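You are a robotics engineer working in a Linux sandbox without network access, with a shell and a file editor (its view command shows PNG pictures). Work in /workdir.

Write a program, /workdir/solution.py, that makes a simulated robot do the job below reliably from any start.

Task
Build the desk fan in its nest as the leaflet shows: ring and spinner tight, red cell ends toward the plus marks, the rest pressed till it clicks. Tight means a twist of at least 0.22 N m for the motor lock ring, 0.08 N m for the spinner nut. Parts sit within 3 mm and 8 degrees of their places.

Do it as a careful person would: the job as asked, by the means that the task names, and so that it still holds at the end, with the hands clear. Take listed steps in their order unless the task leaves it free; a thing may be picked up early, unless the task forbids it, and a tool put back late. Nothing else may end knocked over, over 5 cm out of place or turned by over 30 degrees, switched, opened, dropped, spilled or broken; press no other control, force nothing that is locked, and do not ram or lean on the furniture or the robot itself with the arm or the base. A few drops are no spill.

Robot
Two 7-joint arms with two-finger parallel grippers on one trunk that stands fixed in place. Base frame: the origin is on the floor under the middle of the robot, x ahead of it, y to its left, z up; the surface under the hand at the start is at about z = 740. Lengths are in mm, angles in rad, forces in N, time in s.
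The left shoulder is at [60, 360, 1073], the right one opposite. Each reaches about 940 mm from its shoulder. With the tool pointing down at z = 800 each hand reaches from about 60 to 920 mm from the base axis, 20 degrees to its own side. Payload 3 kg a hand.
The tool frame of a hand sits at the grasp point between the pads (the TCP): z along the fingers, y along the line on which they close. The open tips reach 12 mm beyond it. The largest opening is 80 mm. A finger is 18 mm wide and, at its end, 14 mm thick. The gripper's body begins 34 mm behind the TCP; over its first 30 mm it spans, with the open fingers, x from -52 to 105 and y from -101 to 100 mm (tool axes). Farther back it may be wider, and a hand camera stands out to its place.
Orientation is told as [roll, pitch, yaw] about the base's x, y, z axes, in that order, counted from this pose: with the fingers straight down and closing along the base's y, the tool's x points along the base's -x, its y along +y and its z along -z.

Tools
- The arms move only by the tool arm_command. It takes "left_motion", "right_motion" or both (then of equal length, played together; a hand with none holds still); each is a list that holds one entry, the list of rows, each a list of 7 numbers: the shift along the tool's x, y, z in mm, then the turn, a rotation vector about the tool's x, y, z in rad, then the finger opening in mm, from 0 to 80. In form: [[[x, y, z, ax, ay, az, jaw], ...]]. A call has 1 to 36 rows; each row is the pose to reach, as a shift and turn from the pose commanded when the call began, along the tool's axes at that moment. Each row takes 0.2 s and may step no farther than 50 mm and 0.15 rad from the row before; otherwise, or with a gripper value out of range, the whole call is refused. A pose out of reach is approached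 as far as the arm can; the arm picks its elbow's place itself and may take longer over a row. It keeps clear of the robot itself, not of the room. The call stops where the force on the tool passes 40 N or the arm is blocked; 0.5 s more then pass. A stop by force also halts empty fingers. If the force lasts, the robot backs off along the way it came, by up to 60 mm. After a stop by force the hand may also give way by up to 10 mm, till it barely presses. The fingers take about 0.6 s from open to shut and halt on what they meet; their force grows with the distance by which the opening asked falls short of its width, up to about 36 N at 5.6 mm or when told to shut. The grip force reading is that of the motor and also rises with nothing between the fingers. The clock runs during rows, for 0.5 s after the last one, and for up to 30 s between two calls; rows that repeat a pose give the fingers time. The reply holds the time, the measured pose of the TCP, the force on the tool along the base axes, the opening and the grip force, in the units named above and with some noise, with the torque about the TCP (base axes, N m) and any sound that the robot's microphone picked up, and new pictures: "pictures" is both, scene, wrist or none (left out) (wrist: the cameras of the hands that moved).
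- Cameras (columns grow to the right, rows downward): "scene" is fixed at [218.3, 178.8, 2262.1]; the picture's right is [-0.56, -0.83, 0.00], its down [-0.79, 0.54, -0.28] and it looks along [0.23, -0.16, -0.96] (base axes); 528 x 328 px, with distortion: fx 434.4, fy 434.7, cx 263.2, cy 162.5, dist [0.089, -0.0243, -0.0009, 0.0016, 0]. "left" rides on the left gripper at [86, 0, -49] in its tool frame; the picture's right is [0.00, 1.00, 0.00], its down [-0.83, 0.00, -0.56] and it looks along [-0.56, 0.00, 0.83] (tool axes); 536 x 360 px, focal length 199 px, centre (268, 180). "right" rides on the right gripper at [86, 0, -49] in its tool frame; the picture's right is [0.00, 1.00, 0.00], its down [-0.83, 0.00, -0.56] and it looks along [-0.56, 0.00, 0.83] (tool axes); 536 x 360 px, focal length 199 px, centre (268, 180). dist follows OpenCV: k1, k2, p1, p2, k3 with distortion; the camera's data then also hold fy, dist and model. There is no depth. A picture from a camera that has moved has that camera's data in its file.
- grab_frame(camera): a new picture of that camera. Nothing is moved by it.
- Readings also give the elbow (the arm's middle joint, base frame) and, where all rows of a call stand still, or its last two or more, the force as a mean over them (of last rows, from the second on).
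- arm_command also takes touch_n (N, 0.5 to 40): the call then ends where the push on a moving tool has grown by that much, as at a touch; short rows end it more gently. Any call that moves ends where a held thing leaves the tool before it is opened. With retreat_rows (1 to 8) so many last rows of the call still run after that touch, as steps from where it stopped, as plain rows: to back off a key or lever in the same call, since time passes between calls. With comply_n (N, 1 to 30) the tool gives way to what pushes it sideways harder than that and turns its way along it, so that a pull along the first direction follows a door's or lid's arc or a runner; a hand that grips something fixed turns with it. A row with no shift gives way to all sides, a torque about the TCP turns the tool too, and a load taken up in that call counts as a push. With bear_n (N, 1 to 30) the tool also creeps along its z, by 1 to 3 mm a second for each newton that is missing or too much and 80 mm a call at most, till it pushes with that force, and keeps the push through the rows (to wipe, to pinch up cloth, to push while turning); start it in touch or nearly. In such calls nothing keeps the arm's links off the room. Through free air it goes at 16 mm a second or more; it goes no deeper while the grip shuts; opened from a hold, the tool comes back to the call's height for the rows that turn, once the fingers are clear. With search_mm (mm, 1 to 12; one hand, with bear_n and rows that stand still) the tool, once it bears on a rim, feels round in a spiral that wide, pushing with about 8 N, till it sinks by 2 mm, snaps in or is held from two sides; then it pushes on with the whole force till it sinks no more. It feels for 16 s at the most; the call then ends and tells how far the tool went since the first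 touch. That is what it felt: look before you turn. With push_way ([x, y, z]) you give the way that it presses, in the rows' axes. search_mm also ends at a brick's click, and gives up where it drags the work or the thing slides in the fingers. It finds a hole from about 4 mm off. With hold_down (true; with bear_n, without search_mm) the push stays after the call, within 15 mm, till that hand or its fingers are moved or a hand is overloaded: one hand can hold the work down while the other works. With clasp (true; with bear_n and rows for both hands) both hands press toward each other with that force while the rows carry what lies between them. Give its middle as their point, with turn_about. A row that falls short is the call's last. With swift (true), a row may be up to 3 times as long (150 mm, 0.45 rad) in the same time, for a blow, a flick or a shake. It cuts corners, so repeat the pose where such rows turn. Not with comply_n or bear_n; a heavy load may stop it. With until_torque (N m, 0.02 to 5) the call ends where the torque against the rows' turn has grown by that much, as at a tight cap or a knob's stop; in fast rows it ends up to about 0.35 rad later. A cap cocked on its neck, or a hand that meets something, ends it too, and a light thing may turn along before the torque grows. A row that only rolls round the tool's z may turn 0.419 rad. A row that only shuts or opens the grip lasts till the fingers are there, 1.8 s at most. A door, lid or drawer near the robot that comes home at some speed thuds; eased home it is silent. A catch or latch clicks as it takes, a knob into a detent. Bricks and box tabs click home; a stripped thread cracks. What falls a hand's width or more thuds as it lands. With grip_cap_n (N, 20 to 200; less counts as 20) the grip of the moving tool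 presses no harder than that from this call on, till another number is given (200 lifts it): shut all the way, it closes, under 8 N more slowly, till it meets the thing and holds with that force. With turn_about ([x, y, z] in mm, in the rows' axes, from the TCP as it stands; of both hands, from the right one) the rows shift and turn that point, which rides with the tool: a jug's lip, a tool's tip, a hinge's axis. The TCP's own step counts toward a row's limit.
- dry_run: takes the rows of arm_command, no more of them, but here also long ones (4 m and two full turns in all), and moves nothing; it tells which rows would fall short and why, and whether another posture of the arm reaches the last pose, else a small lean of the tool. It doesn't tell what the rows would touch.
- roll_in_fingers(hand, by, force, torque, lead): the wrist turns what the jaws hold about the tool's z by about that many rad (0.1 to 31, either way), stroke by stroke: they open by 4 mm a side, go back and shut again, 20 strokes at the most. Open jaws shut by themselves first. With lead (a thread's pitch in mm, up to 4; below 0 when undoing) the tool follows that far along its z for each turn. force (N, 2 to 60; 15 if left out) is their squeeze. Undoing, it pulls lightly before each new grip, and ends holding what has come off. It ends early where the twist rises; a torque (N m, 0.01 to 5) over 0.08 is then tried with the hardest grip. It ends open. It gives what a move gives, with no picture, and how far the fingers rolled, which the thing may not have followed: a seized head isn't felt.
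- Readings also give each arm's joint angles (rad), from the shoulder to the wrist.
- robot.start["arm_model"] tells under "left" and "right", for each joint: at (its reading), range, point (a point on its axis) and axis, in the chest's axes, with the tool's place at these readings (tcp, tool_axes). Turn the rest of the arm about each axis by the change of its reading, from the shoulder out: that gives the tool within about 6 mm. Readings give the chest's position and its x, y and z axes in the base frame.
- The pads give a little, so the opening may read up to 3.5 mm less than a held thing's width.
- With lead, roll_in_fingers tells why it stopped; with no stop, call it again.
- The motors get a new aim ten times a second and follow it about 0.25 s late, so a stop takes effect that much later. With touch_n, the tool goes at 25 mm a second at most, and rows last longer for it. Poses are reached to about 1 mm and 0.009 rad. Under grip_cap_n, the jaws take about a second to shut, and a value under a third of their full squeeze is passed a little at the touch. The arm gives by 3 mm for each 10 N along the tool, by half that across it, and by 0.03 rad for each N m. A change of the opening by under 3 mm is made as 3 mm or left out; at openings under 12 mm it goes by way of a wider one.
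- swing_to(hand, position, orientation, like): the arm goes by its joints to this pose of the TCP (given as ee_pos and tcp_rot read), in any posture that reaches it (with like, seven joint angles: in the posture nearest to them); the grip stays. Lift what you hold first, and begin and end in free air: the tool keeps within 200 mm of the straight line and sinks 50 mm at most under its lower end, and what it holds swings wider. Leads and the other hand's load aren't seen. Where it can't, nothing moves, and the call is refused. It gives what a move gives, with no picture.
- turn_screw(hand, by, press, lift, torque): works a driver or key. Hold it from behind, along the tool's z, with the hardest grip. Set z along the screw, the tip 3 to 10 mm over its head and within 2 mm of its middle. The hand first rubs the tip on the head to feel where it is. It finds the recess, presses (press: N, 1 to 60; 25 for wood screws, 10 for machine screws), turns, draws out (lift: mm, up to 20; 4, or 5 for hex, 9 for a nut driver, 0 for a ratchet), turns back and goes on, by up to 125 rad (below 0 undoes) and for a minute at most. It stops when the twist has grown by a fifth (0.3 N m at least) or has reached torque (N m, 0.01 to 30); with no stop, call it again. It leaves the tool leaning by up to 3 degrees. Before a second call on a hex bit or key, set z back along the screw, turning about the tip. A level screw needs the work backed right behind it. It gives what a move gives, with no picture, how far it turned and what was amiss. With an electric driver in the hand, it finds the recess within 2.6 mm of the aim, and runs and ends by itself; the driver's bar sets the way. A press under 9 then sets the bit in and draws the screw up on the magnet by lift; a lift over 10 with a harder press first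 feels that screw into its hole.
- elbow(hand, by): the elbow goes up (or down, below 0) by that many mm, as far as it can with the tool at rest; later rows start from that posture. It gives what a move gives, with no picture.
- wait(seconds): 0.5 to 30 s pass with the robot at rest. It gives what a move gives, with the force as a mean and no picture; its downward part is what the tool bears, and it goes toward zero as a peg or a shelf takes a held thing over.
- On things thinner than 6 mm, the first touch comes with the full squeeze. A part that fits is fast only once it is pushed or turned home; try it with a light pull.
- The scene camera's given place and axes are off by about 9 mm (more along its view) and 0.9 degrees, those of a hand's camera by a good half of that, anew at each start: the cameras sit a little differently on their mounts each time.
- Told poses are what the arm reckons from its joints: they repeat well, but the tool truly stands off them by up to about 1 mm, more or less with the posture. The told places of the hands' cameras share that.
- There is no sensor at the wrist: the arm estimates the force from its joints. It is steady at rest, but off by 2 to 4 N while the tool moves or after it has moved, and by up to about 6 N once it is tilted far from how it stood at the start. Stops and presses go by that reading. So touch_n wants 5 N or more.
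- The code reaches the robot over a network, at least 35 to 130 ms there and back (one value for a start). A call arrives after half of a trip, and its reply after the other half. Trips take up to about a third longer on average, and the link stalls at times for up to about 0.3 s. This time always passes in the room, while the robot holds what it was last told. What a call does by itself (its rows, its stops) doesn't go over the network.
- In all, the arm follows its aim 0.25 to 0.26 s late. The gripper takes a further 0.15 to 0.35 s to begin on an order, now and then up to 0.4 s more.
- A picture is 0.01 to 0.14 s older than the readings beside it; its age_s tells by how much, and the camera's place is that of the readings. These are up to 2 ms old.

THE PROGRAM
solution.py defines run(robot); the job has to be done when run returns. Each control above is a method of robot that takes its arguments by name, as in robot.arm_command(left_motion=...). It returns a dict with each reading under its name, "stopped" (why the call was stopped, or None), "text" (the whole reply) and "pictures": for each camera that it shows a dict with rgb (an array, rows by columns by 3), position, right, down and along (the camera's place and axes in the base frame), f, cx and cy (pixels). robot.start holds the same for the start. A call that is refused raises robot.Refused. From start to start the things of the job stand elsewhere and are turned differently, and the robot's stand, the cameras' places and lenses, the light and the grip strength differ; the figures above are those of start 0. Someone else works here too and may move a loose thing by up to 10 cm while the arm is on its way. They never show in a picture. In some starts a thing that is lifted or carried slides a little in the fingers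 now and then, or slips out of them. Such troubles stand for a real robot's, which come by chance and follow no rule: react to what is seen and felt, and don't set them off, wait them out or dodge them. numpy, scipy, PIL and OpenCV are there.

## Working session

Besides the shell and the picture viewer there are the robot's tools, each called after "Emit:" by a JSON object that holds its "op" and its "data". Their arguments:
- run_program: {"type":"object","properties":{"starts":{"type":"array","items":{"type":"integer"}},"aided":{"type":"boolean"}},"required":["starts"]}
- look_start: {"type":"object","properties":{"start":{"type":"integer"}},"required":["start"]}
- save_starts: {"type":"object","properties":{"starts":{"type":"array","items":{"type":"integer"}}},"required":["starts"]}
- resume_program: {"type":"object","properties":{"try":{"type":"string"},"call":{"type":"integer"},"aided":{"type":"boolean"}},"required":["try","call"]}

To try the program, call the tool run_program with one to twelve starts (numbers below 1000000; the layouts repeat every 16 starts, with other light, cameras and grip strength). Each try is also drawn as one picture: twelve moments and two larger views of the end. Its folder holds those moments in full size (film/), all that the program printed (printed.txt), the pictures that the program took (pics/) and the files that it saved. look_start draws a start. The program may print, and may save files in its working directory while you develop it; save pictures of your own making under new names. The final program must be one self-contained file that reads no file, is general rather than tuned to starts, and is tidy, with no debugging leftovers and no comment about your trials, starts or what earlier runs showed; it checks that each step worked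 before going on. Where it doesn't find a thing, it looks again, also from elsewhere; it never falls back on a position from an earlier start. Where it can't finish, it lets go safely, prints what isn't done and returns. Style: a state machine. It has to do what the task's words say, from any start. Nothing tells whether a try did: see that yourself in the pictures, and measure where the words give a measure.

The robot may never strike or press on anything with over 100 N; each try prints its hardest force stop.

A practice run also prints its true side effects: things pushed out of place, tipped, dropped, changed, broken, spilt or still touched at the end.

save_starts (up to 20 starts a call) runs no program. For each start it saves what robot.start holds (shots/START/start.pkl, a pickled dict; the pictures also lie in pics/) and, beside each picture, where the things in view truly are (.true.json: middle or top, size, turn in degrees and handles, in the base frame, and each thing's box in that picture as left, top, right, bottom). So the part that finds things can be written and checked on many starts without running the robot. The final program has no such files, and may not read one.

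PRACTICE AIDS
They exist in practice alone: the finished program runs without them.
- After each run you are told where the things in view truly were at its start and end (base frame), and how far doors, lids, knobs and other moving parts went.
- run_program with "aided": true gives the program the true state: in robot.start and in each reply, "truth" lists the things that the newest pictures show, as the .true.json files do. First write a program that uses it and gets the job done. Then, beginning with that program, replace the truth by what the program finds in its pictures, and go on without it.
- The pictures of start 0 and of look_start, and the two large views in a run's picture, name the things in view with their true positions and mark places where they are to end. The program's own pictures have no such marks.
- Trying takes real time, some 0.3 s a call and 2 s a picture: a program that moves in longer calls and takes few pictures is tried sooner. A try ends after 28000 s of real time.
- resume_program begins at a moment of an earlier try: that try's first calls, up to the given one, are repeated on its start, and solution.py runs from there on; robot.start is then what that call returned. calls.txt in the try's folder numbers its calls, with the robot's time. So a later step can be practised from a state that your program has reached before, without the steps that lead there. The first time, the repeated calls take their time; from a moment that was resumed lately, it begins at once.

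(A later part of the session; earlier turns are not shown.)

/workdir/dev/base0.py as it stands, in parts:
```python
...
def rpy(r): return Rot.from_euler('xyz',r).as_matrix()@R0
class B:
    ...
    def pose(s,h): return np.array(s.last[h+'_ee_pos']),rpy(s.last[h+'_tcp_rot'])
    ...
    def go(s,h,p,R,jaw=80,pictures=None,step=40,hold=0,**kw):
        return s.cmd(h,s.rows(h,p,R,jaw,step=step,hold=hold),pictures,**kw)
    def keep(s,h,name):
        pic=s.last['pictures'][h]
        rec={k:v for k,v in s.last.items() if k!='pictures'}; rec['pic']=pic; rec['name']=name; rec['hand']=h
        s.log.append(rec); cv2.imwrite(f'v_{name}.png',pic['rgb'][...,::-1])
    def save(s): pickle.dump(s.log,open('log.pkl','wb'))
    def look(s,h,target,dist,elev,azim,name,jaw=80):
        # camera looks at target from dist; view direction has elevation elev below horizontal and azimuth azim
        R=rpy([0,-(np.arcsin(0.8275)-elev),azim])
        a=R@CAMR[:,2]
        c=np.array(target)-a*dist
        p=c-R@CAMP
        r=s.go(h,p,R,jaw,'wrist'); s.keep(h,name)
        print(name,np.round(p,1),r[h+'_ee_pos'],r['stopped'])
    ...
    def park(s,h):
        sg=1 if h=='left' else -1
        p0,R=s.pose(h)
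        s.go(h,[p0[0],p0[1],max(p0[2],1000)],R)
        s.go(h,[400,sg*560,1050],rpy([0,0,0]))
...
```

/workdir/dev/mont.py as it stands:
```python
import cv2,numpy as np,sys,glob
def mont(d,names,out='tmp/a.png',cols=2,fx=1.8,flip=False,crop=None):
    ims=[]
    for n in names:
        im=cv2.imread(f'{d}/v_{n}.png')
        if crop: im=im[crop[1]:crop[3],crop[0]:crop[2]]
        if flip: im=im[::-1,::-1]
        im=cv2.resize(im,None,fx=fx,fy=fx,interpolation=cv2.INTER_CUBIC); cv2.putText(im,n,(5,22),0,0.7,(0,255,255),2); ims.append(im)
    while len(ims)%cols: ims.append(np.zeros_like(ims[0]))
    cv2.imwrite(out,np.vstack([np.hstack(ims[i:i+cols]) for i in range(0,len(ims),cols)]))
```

View /workdir/tmp/a.png

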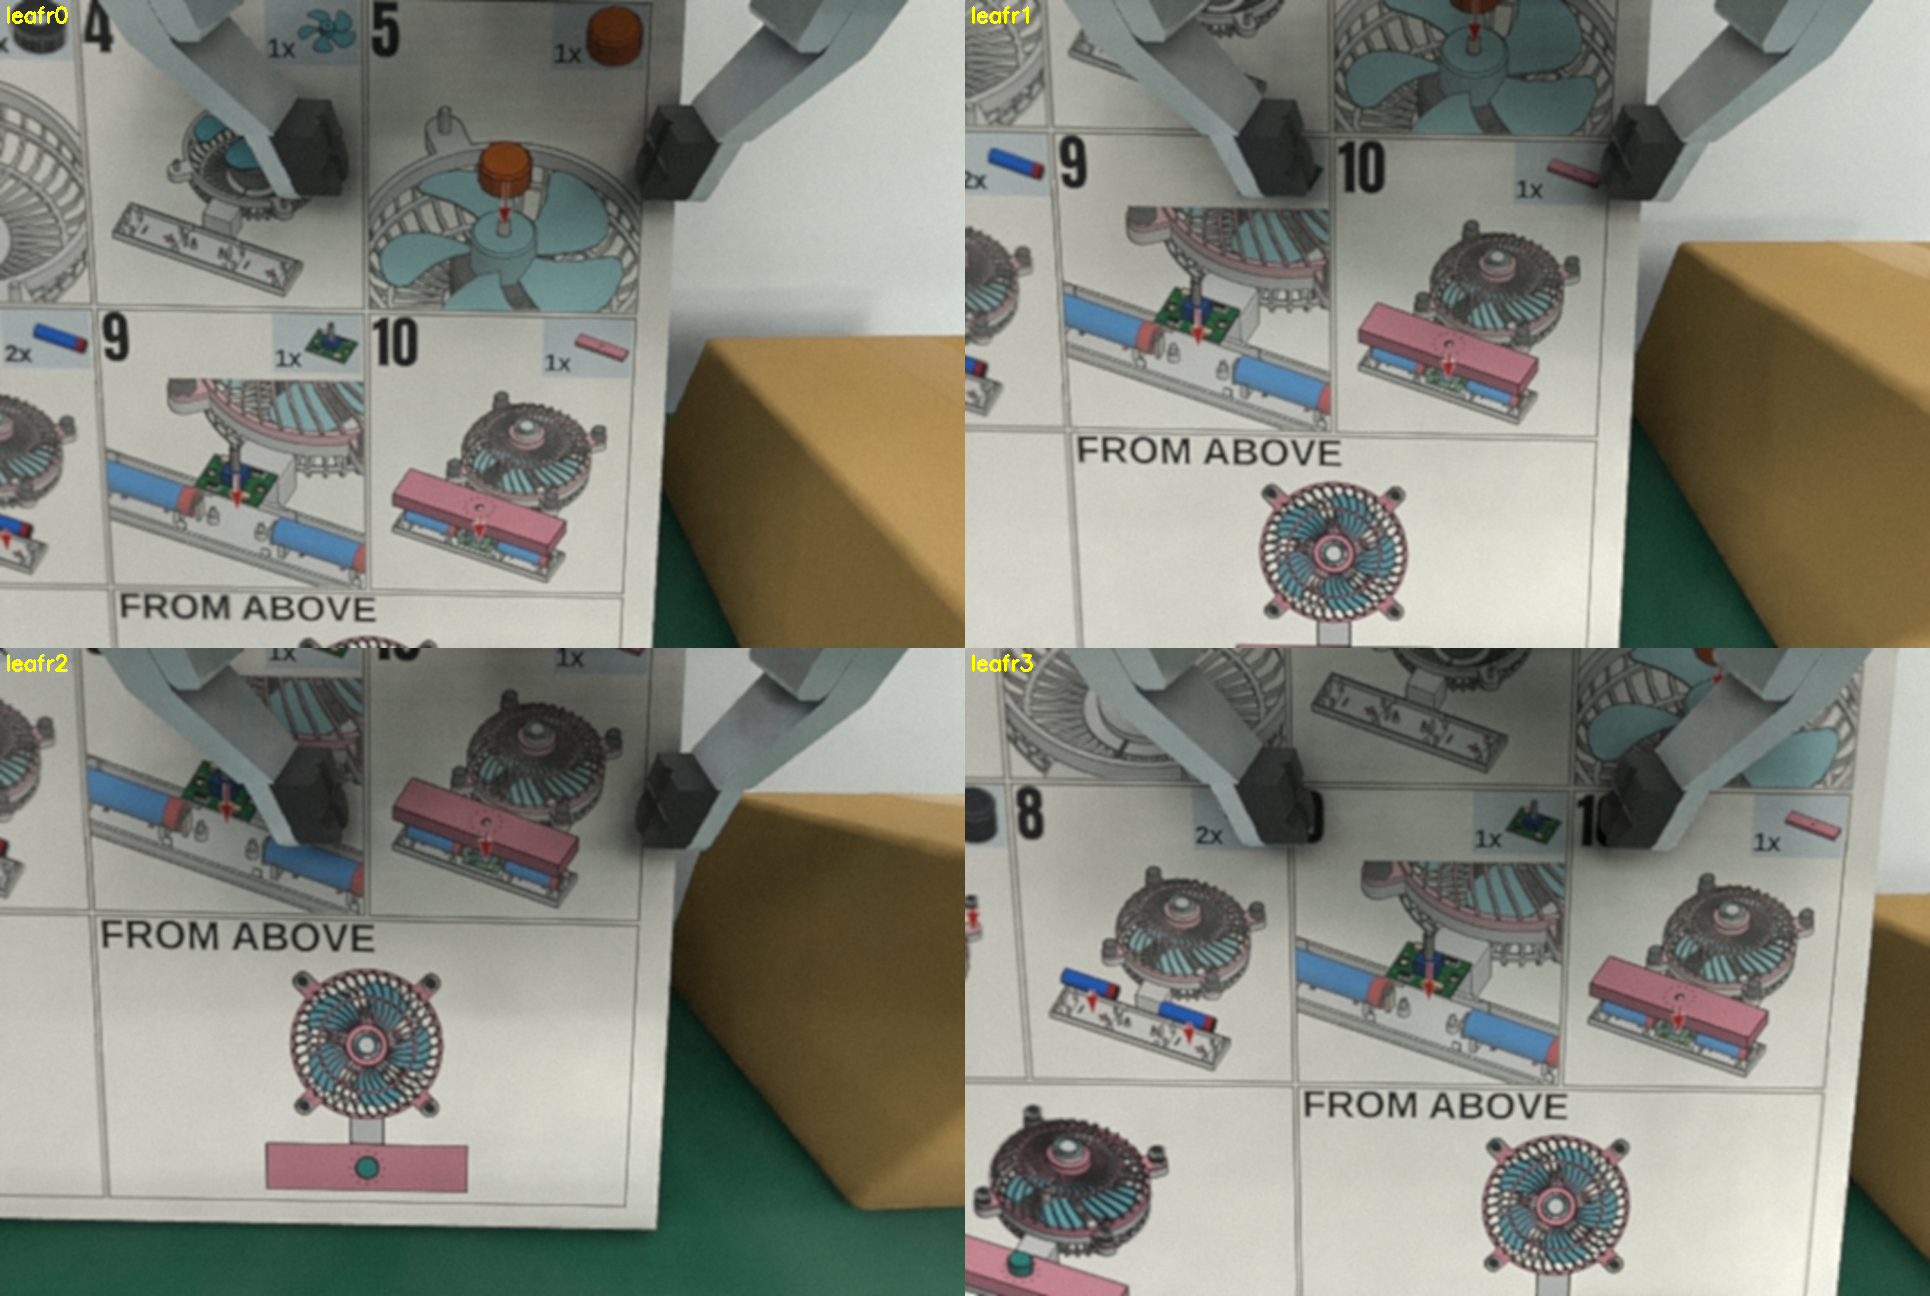

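View /workdir/tmp/b.png

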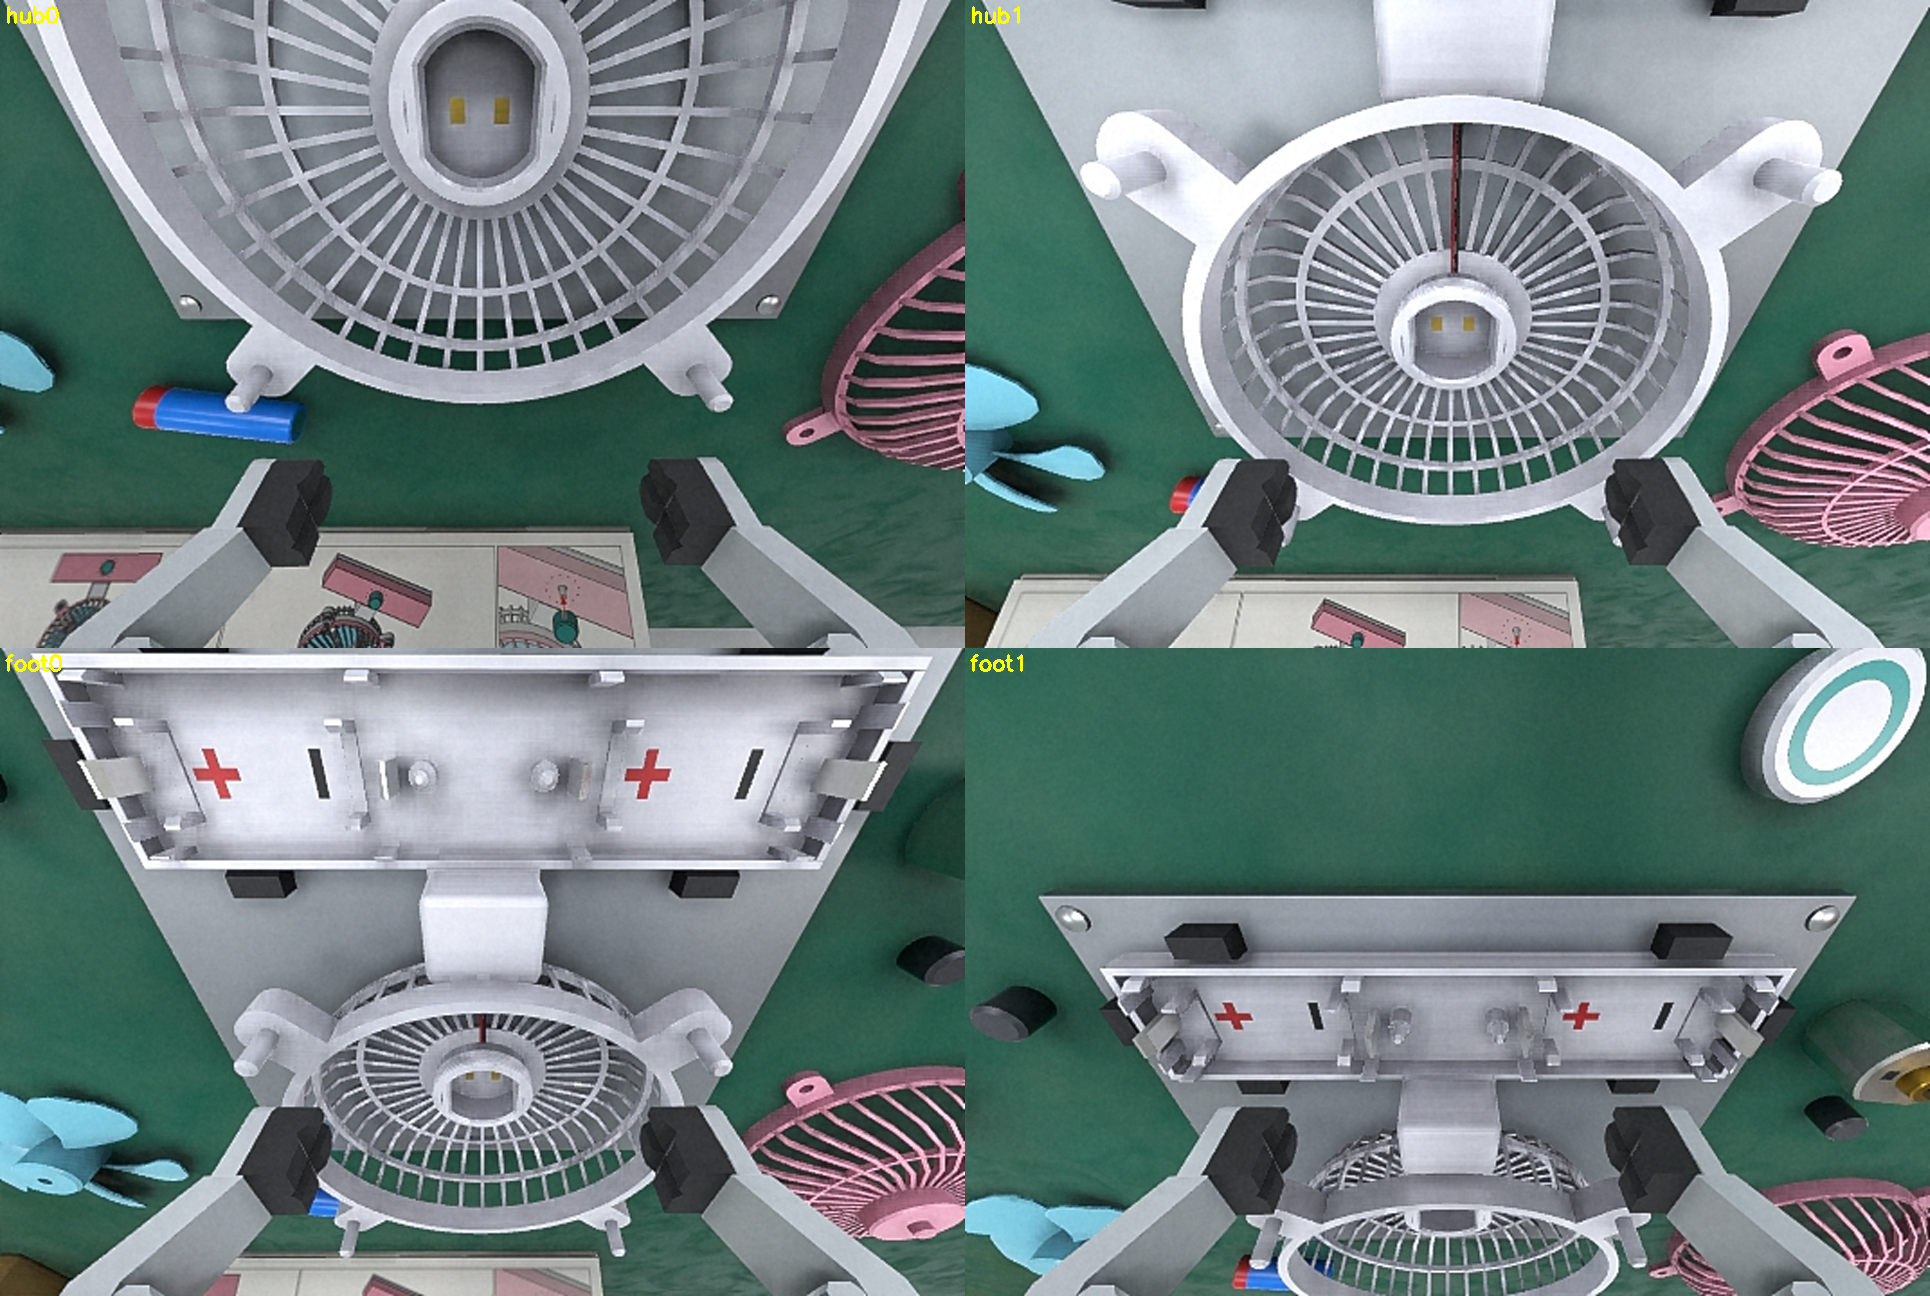

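```bash
cd /workdir; python3 -c "
import sys; sys.path.insert(0,'dev')
from mont import *
d='runs/004_start9'
mont(d,['propeller0','propeller1','board0','board1','board2','ring0','ring1','nut0','cell0'],cols=3,fx=1.9,crop=(100,0,436,260))
mont(d,['fanmotor0','fanmotor1','frontguard0','frontguard1','centrecap0','retainingcap1','speedknob1','footcover0','footcover1'],'tmp/b.png',cols=3,fx=1.9,crop=(100,0,436,260))
"
```

```text
(no output)
```

View /workdir/tmp/a.png

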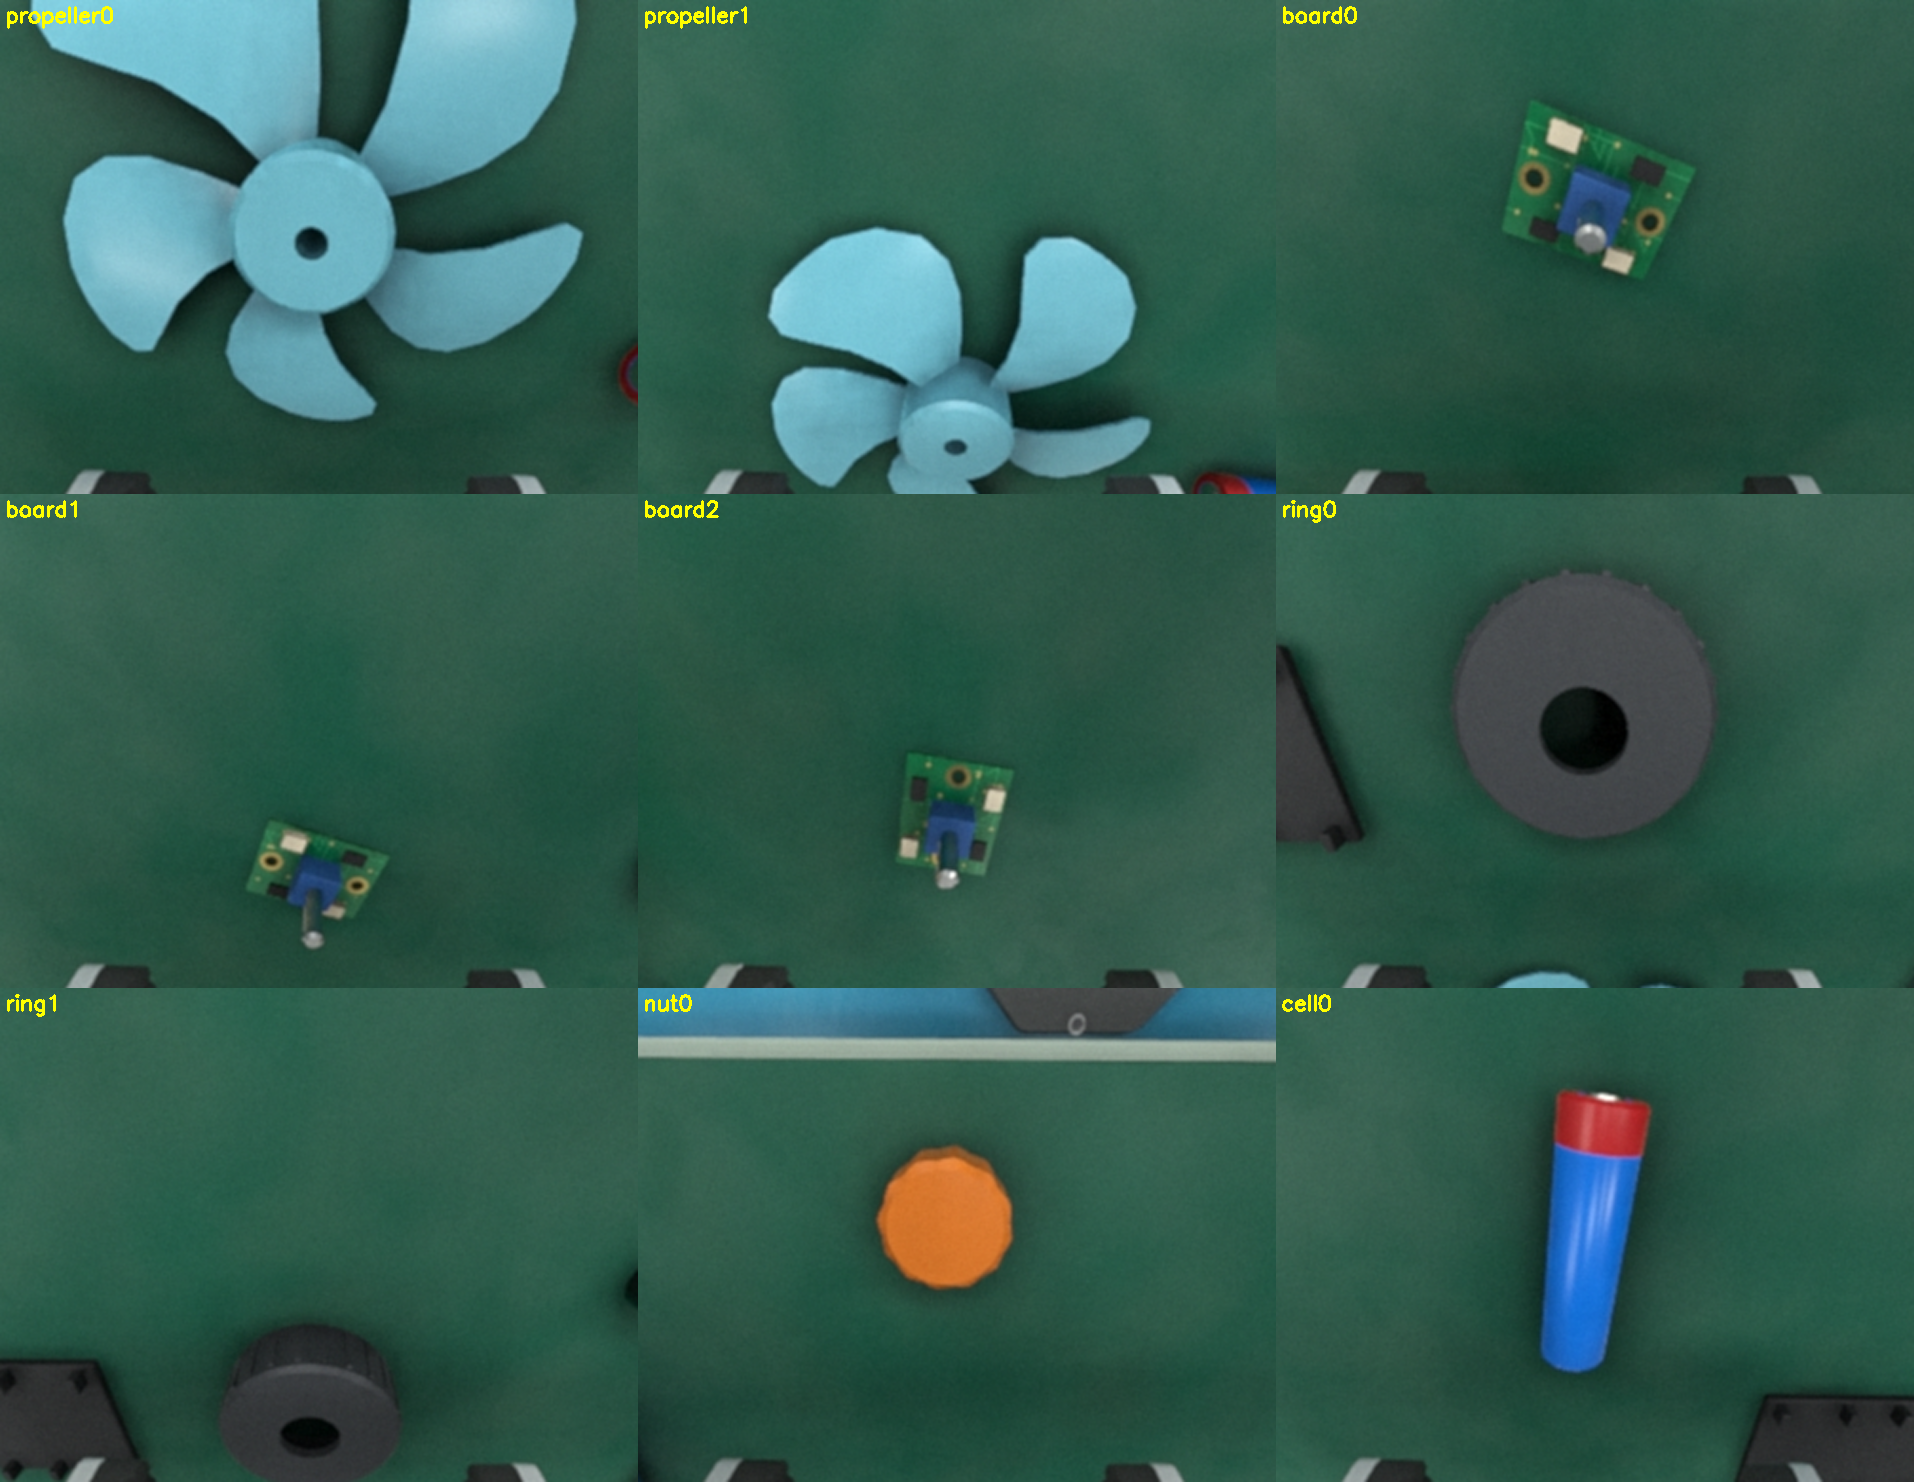

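View /workdir/tmp/b.png

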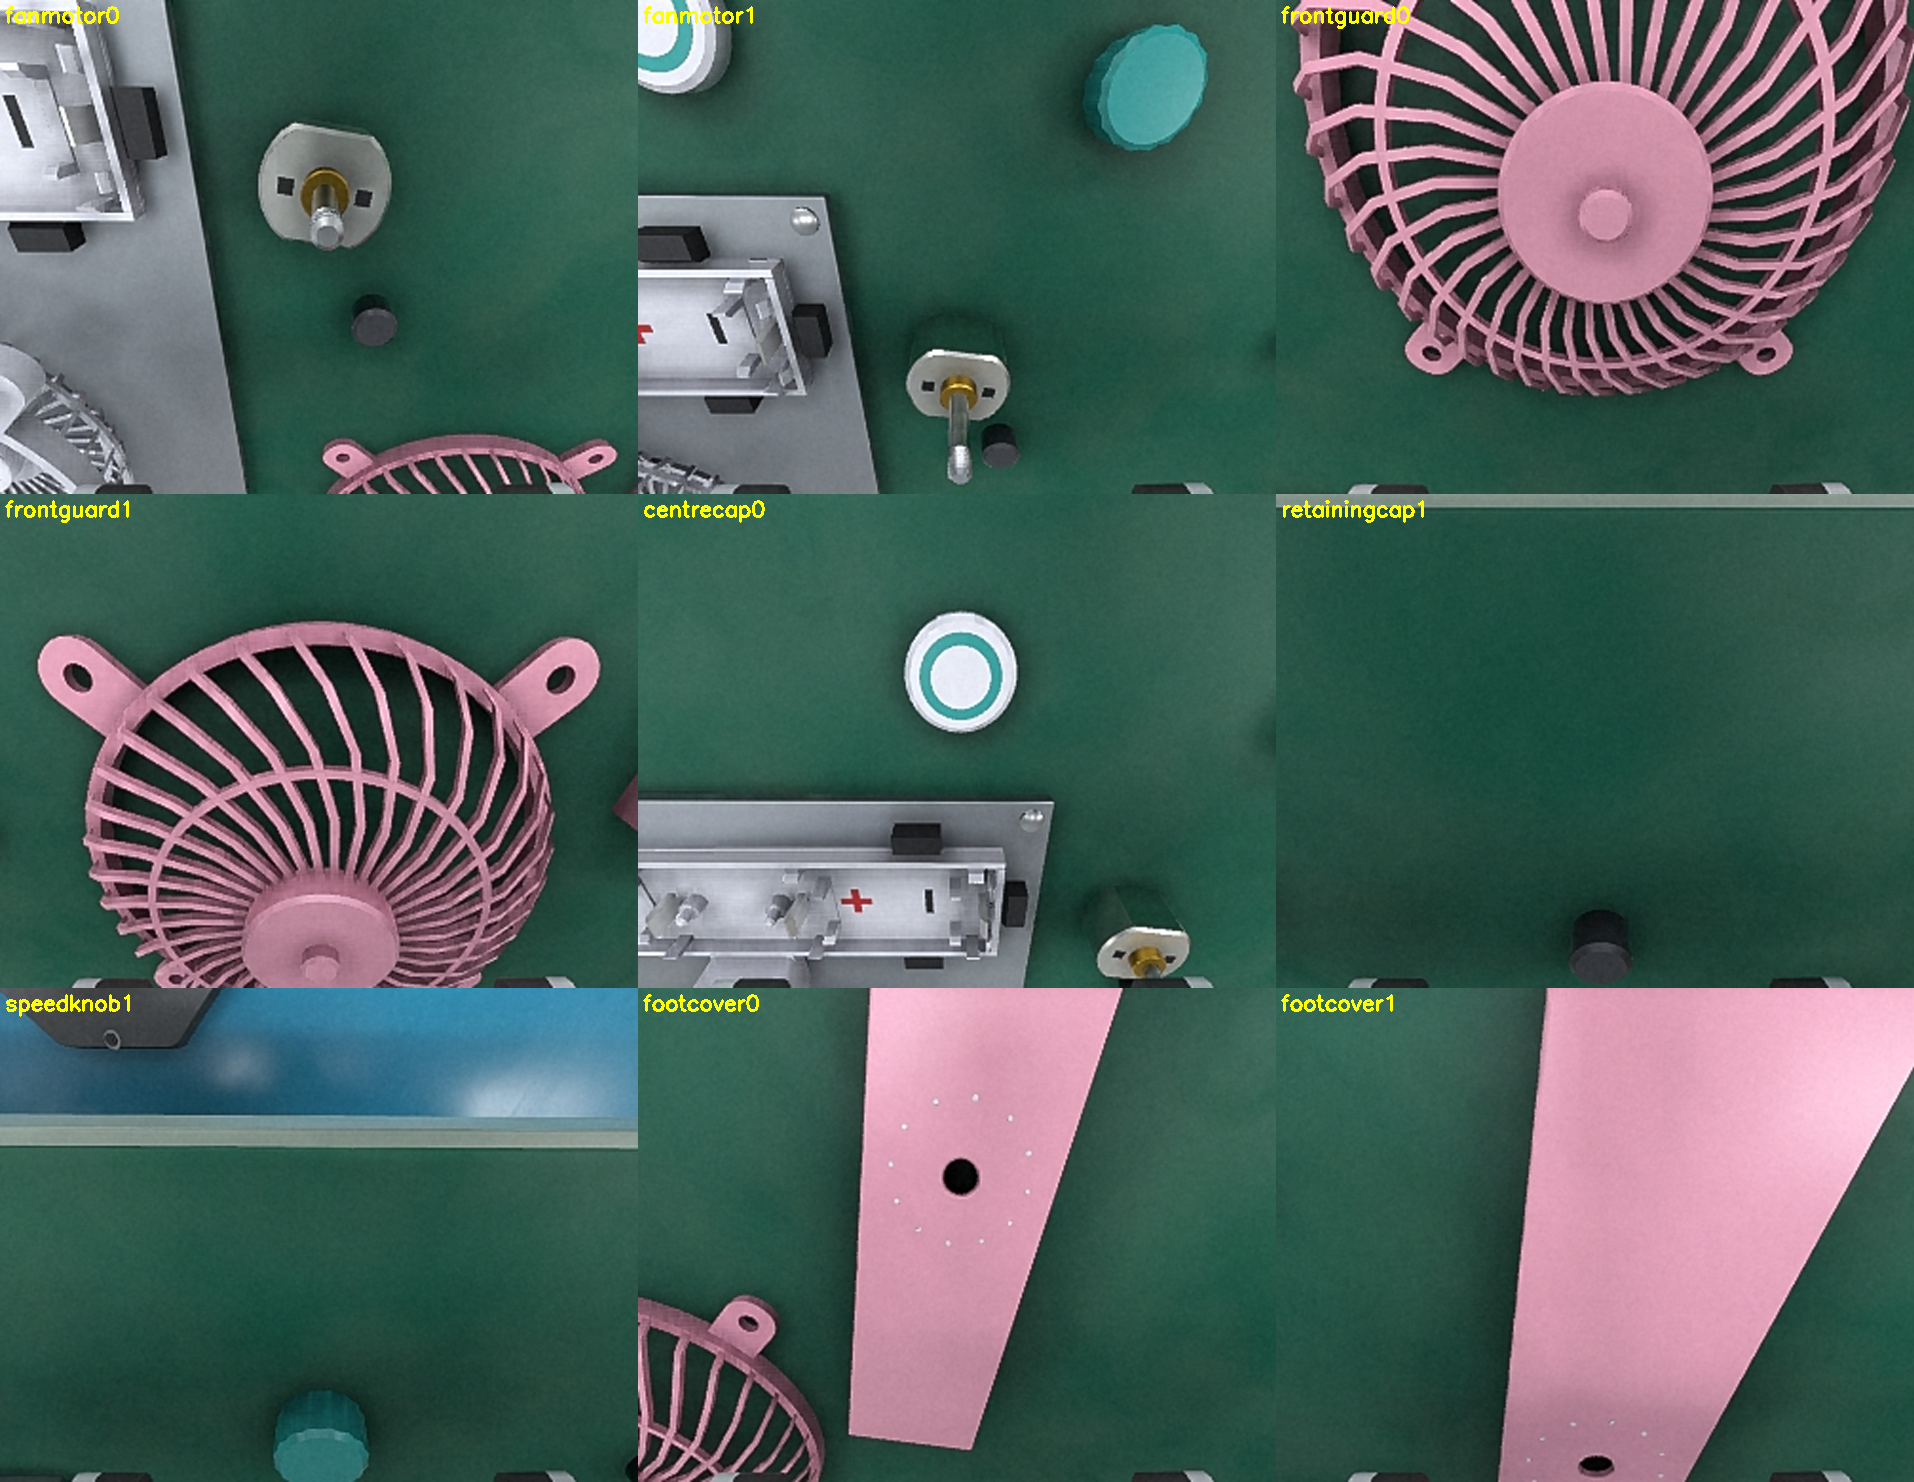

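```bash
cd /workdir; cat dev/base0.py > solution.py; cat >> solution.py <<'E'
def run(robot):
    b=B(robot)
    b.park('right')
    h='left'
    b.go(h,[500,130,950],rpy([0,0,0]))
    hub=[535,130,780]; foot=[411,130,760]
    k=0
    for tgt,dist,el,az in [(hub,170,1.5,0),(hub,170,0.97,0),(hub,170,0.97,-0.8),(hub,170,0.97,-1.57),(hub,170,0.7,-1.57),(hub,150,1.5,-1.57),(hub,170,0.97,-2.4),(hub,170,0.97,-3.14),(foot,150,0.97,-3.14),(foot,130,1.5,-3.14),(foot,150,0.97,-2.3),(foot,160,0.97,-1.57),(foot,130,1.5,-1.57),(foot,150,0.97,-0.7),(foot,130,1.5,0),(foot,170,0.75,0),(foot,160,0.97,0.7),(hub,170,0.97,0.9)]:
        b.look(h,tgt,dist,el,az,f'L{k}'); k+=1
    print(b.last['text'])
    b.go(h,[500,130,950],rpy([0,0,0]))
    b.go(h,[500,130,950],rpy([0,0,0]),40,'wrist',hold=4); b.keep(h,'j40')
    b.go(h,[500,130,950],rpy([0,0,0]),16,'wrist',hold=4); b.keep(h,'j16')
    b.go(h,[500,130,950],rpy([0,0,0]),0,'wrist',hold=4); b.keep(h,'j0')
    b.go(h,[500,130,1000],rpy([-0.6,0,0]),80)
    P,_=b.pose(h)
    h='right'
    b.look(h,P,230,0.35,1.0,'pad0')
    b.look(h,P,230,0.1,1.2,'pad1')
    b.save()
E
```

```text
(no output)
```

Emit:
{"op": "run_program", "data": {"starts": [9], "aided": true}}

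```text
start 9: the program ran to its end; ended at 53 s after 28 calls; force stops 0; side effects: none; picture: runs/005_start9/film.png
truly, at the start (base frame, mm): fan motor middle [425.0, 284.0, 769.0], turned 172.0 degrees; fan propeller middle [609.0, -114.0, 750.0], turned -72.0 degrees; front guard middle [614.0, 356.0, 763.0], turned 180.0 degrees; speed board middle [629.0, -283.0, 756.0], turned 70.0 degrees; motor lock ring middle [452.0, -113.0, 750.0], turned 51.0 degrees; spinner nut middle [301.0, -192.0, 747.0], turned 172.0 degrees; centre cap middle [330.0, 214.0, 745.0], turned 79.0 degrees; retaining cap middle [363.0, 432.0, 746.0], turned -15.0 degrees; retaining cap middle [412.0, -20.0, 746.0], turned -159.0 degrees; retaining cap middle [422.0, 413.0, 746.0], turned -41.0 degrees; retaining cap middle [473.0, 302.0, 746.0], turned 162.0 degrees; battery cell middle [655.0, 13.0, 749.0], turned -101.0 degrees; battery cell middle [383.0, -312.0, 749.0], turned 172.0 degrees; foot cover middle [499.0, 494.0, 750.0], turned 169.0 degrees; speed knob middle [344.0, 328.0, 748.0], turned 35.0 degrees; desk fan leaflet middle [863.0, 17.0, 873.0], turned -91.0 degrees
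truly, at the end (base frame, mm): fan motor middle [425.0, 284.0, 769.0], turned 172.0 degrees; fan propeller middle [609.0, -114.0, 750.0], turned -72.0 degrees; front guard middle [614.0, 356.0, 763.0], turned 180.0 degrees; speed board middle [629.0, -283.0, 756.0], turned 70.0 degrees; motor lock ring middle [452.0, -113.0, 750.0], turned 51.0 degrees; spinner nut middle [301.0, -192.0, 747.0], turned 172.0 degrees; centre cap middle [330.0, 214.0, 745.0], turned 79.0 degrees; retaining cap middle [363.0, 432.0, 746.0], turned -15.0 degrees; retaining cap middle [412.0, -20.0, 746.0], turned -159.0 degrees; retaining cap middle [422.0, 413.0, 746.0], turned -41.0 degrees; retaining cap middle [473.0, 302.0, 746.0], turned 162.0 degrees; battery cell middle [655.0, 13.0, 749.0], turned -101.0 degrees; battery cell middle [383.0, -312.0, 749.0], turned 172.0 degrees; foot cover middle [499.0, 494.0, 750.0], turned 169.0 degrees; speed knob middle [344.0, 328.0, 748.0], turned 35.0 degrees; desk fan body middle [498.0, 130.0, 773.0], turned -90.0 degrees
L0 [572.8 130.  864.1] [573.3, 130.2, 865.1] None
L1 [525.1 130.  871.6] [524.6, 129.9, 871.2] None
L2 [528.1 137.1 871.6] [527.7, 137.3, 870.8] None
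L3 [535.  139.9 871.6] [534.7, 139.3, 871.5] None
L4 [535.  164.  865.7] [535.7, 164.1, 865.8] None
L5 [535.   90.8 844.1] [534.9, 90.8, 844.4] None
L6 [542.3 136.7 871.6] [542.1, 136.8, 871.9] None
L7 [544.9 130.  871.6] [545.0, 130.1, 871.6] None
L8 [409.6 130.  835.1] [409.3, 129.5, 836.0] None
L9 [370.4 129.9 804.2] [370.4, 130.1, 803.5] None
L10 [410.  128.9 835.1] [411.0, 128.0, 835.4] None
L11 [411.  134.2 843.4] [410.6, 134.8, 843.5] None
L12 [411.   89.4 804.2] [411.1, 89.7, 803.7] None
L13 [412.1 129.1 835.1] [412.3, 128.9, 835.4] None
L14 [451.6 130.  804.2] [450.9, 130.0, 803.8] None
L15 [381.4 130.  847.3] [381.9, 129.7, 848.2] None
L16 [407.8 127.3 843.4] [407.0, 127.1, 842.5] None
L17 [528.9 122.3 871.6] [529.6, 123.0, 871.7] None
clock: 39.5
left_ee_pos: [529.6, 123.0, 871.7]
left_tcp_rot: [0.005, -0.011, 0.897]
left_ft_force: [-1.8, -0.1, -0.6]
left_torque: [-0.02, -0.35, -0.13]
left_grip_width: 79.9
left_grasp_force: 0.1
left_joint angles: [0.417, 0.262, 0.051, 2.307, -0.044, 0.578, 1.4]
left_elbow: [205.8, 290.9, 1357.1]
right_ee_pos: [399.9, -560.0, 1050.1]
right_tcp_rot: [0.0, 0.0, 0.0]
right_ft_force: [0.9, -0.5, 0.6]
right_torque: [-0.12, 0.02, 0.09]
right_grip_width: 79.9
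right_grasp_force: 0.1
right_joint angles: [-0.138, -0.48, -0.377, 2.58, -0.201, 1.021, -0.368]
right_elbow: [-21.2, -379.1, 1388.9]
left joints allow a turn about the tool's z of: [5.76, -0.698]
chest position: [-0.0, 0.0, 1072.9]
chest axes: [[1.0, 0.0, 0.0], [0.0, 1.0, 0.0], [0.0, 0.0, 1.0]]
pad0 [ 436.7   31.  1089.5] [436.6, 29.8, 1090.2] None
pad1 [ 451.     3.1 1057.6] [450.8, 5.0, 1057.2] None
```

```bash
cd /workdir; python3 -c "
import sys; sys.path.insert(0,'dev')
from mont import *
d='runs/005_start9'
mont(d,['L4','L0','L12','L14','L11','L8'],cols=2,fx=1.7)
a=[cv2.resize(cv2.imread(f'{d}/v_{n}.png')[y:y+130,x:x+200],None,fx=3.6,fy=3.6,interpolation=cv2.INTER_CUBIC) for n,x,y in [('L0',70,225),('j40',168,225),('j16',168,225),('pad1',168,100)]]
cv2.imwrite('tmp/b.png',np.vstack([np.hstack(a[:2]),np.hstack(a[2:])]))
"
```

```text
(no output)
```

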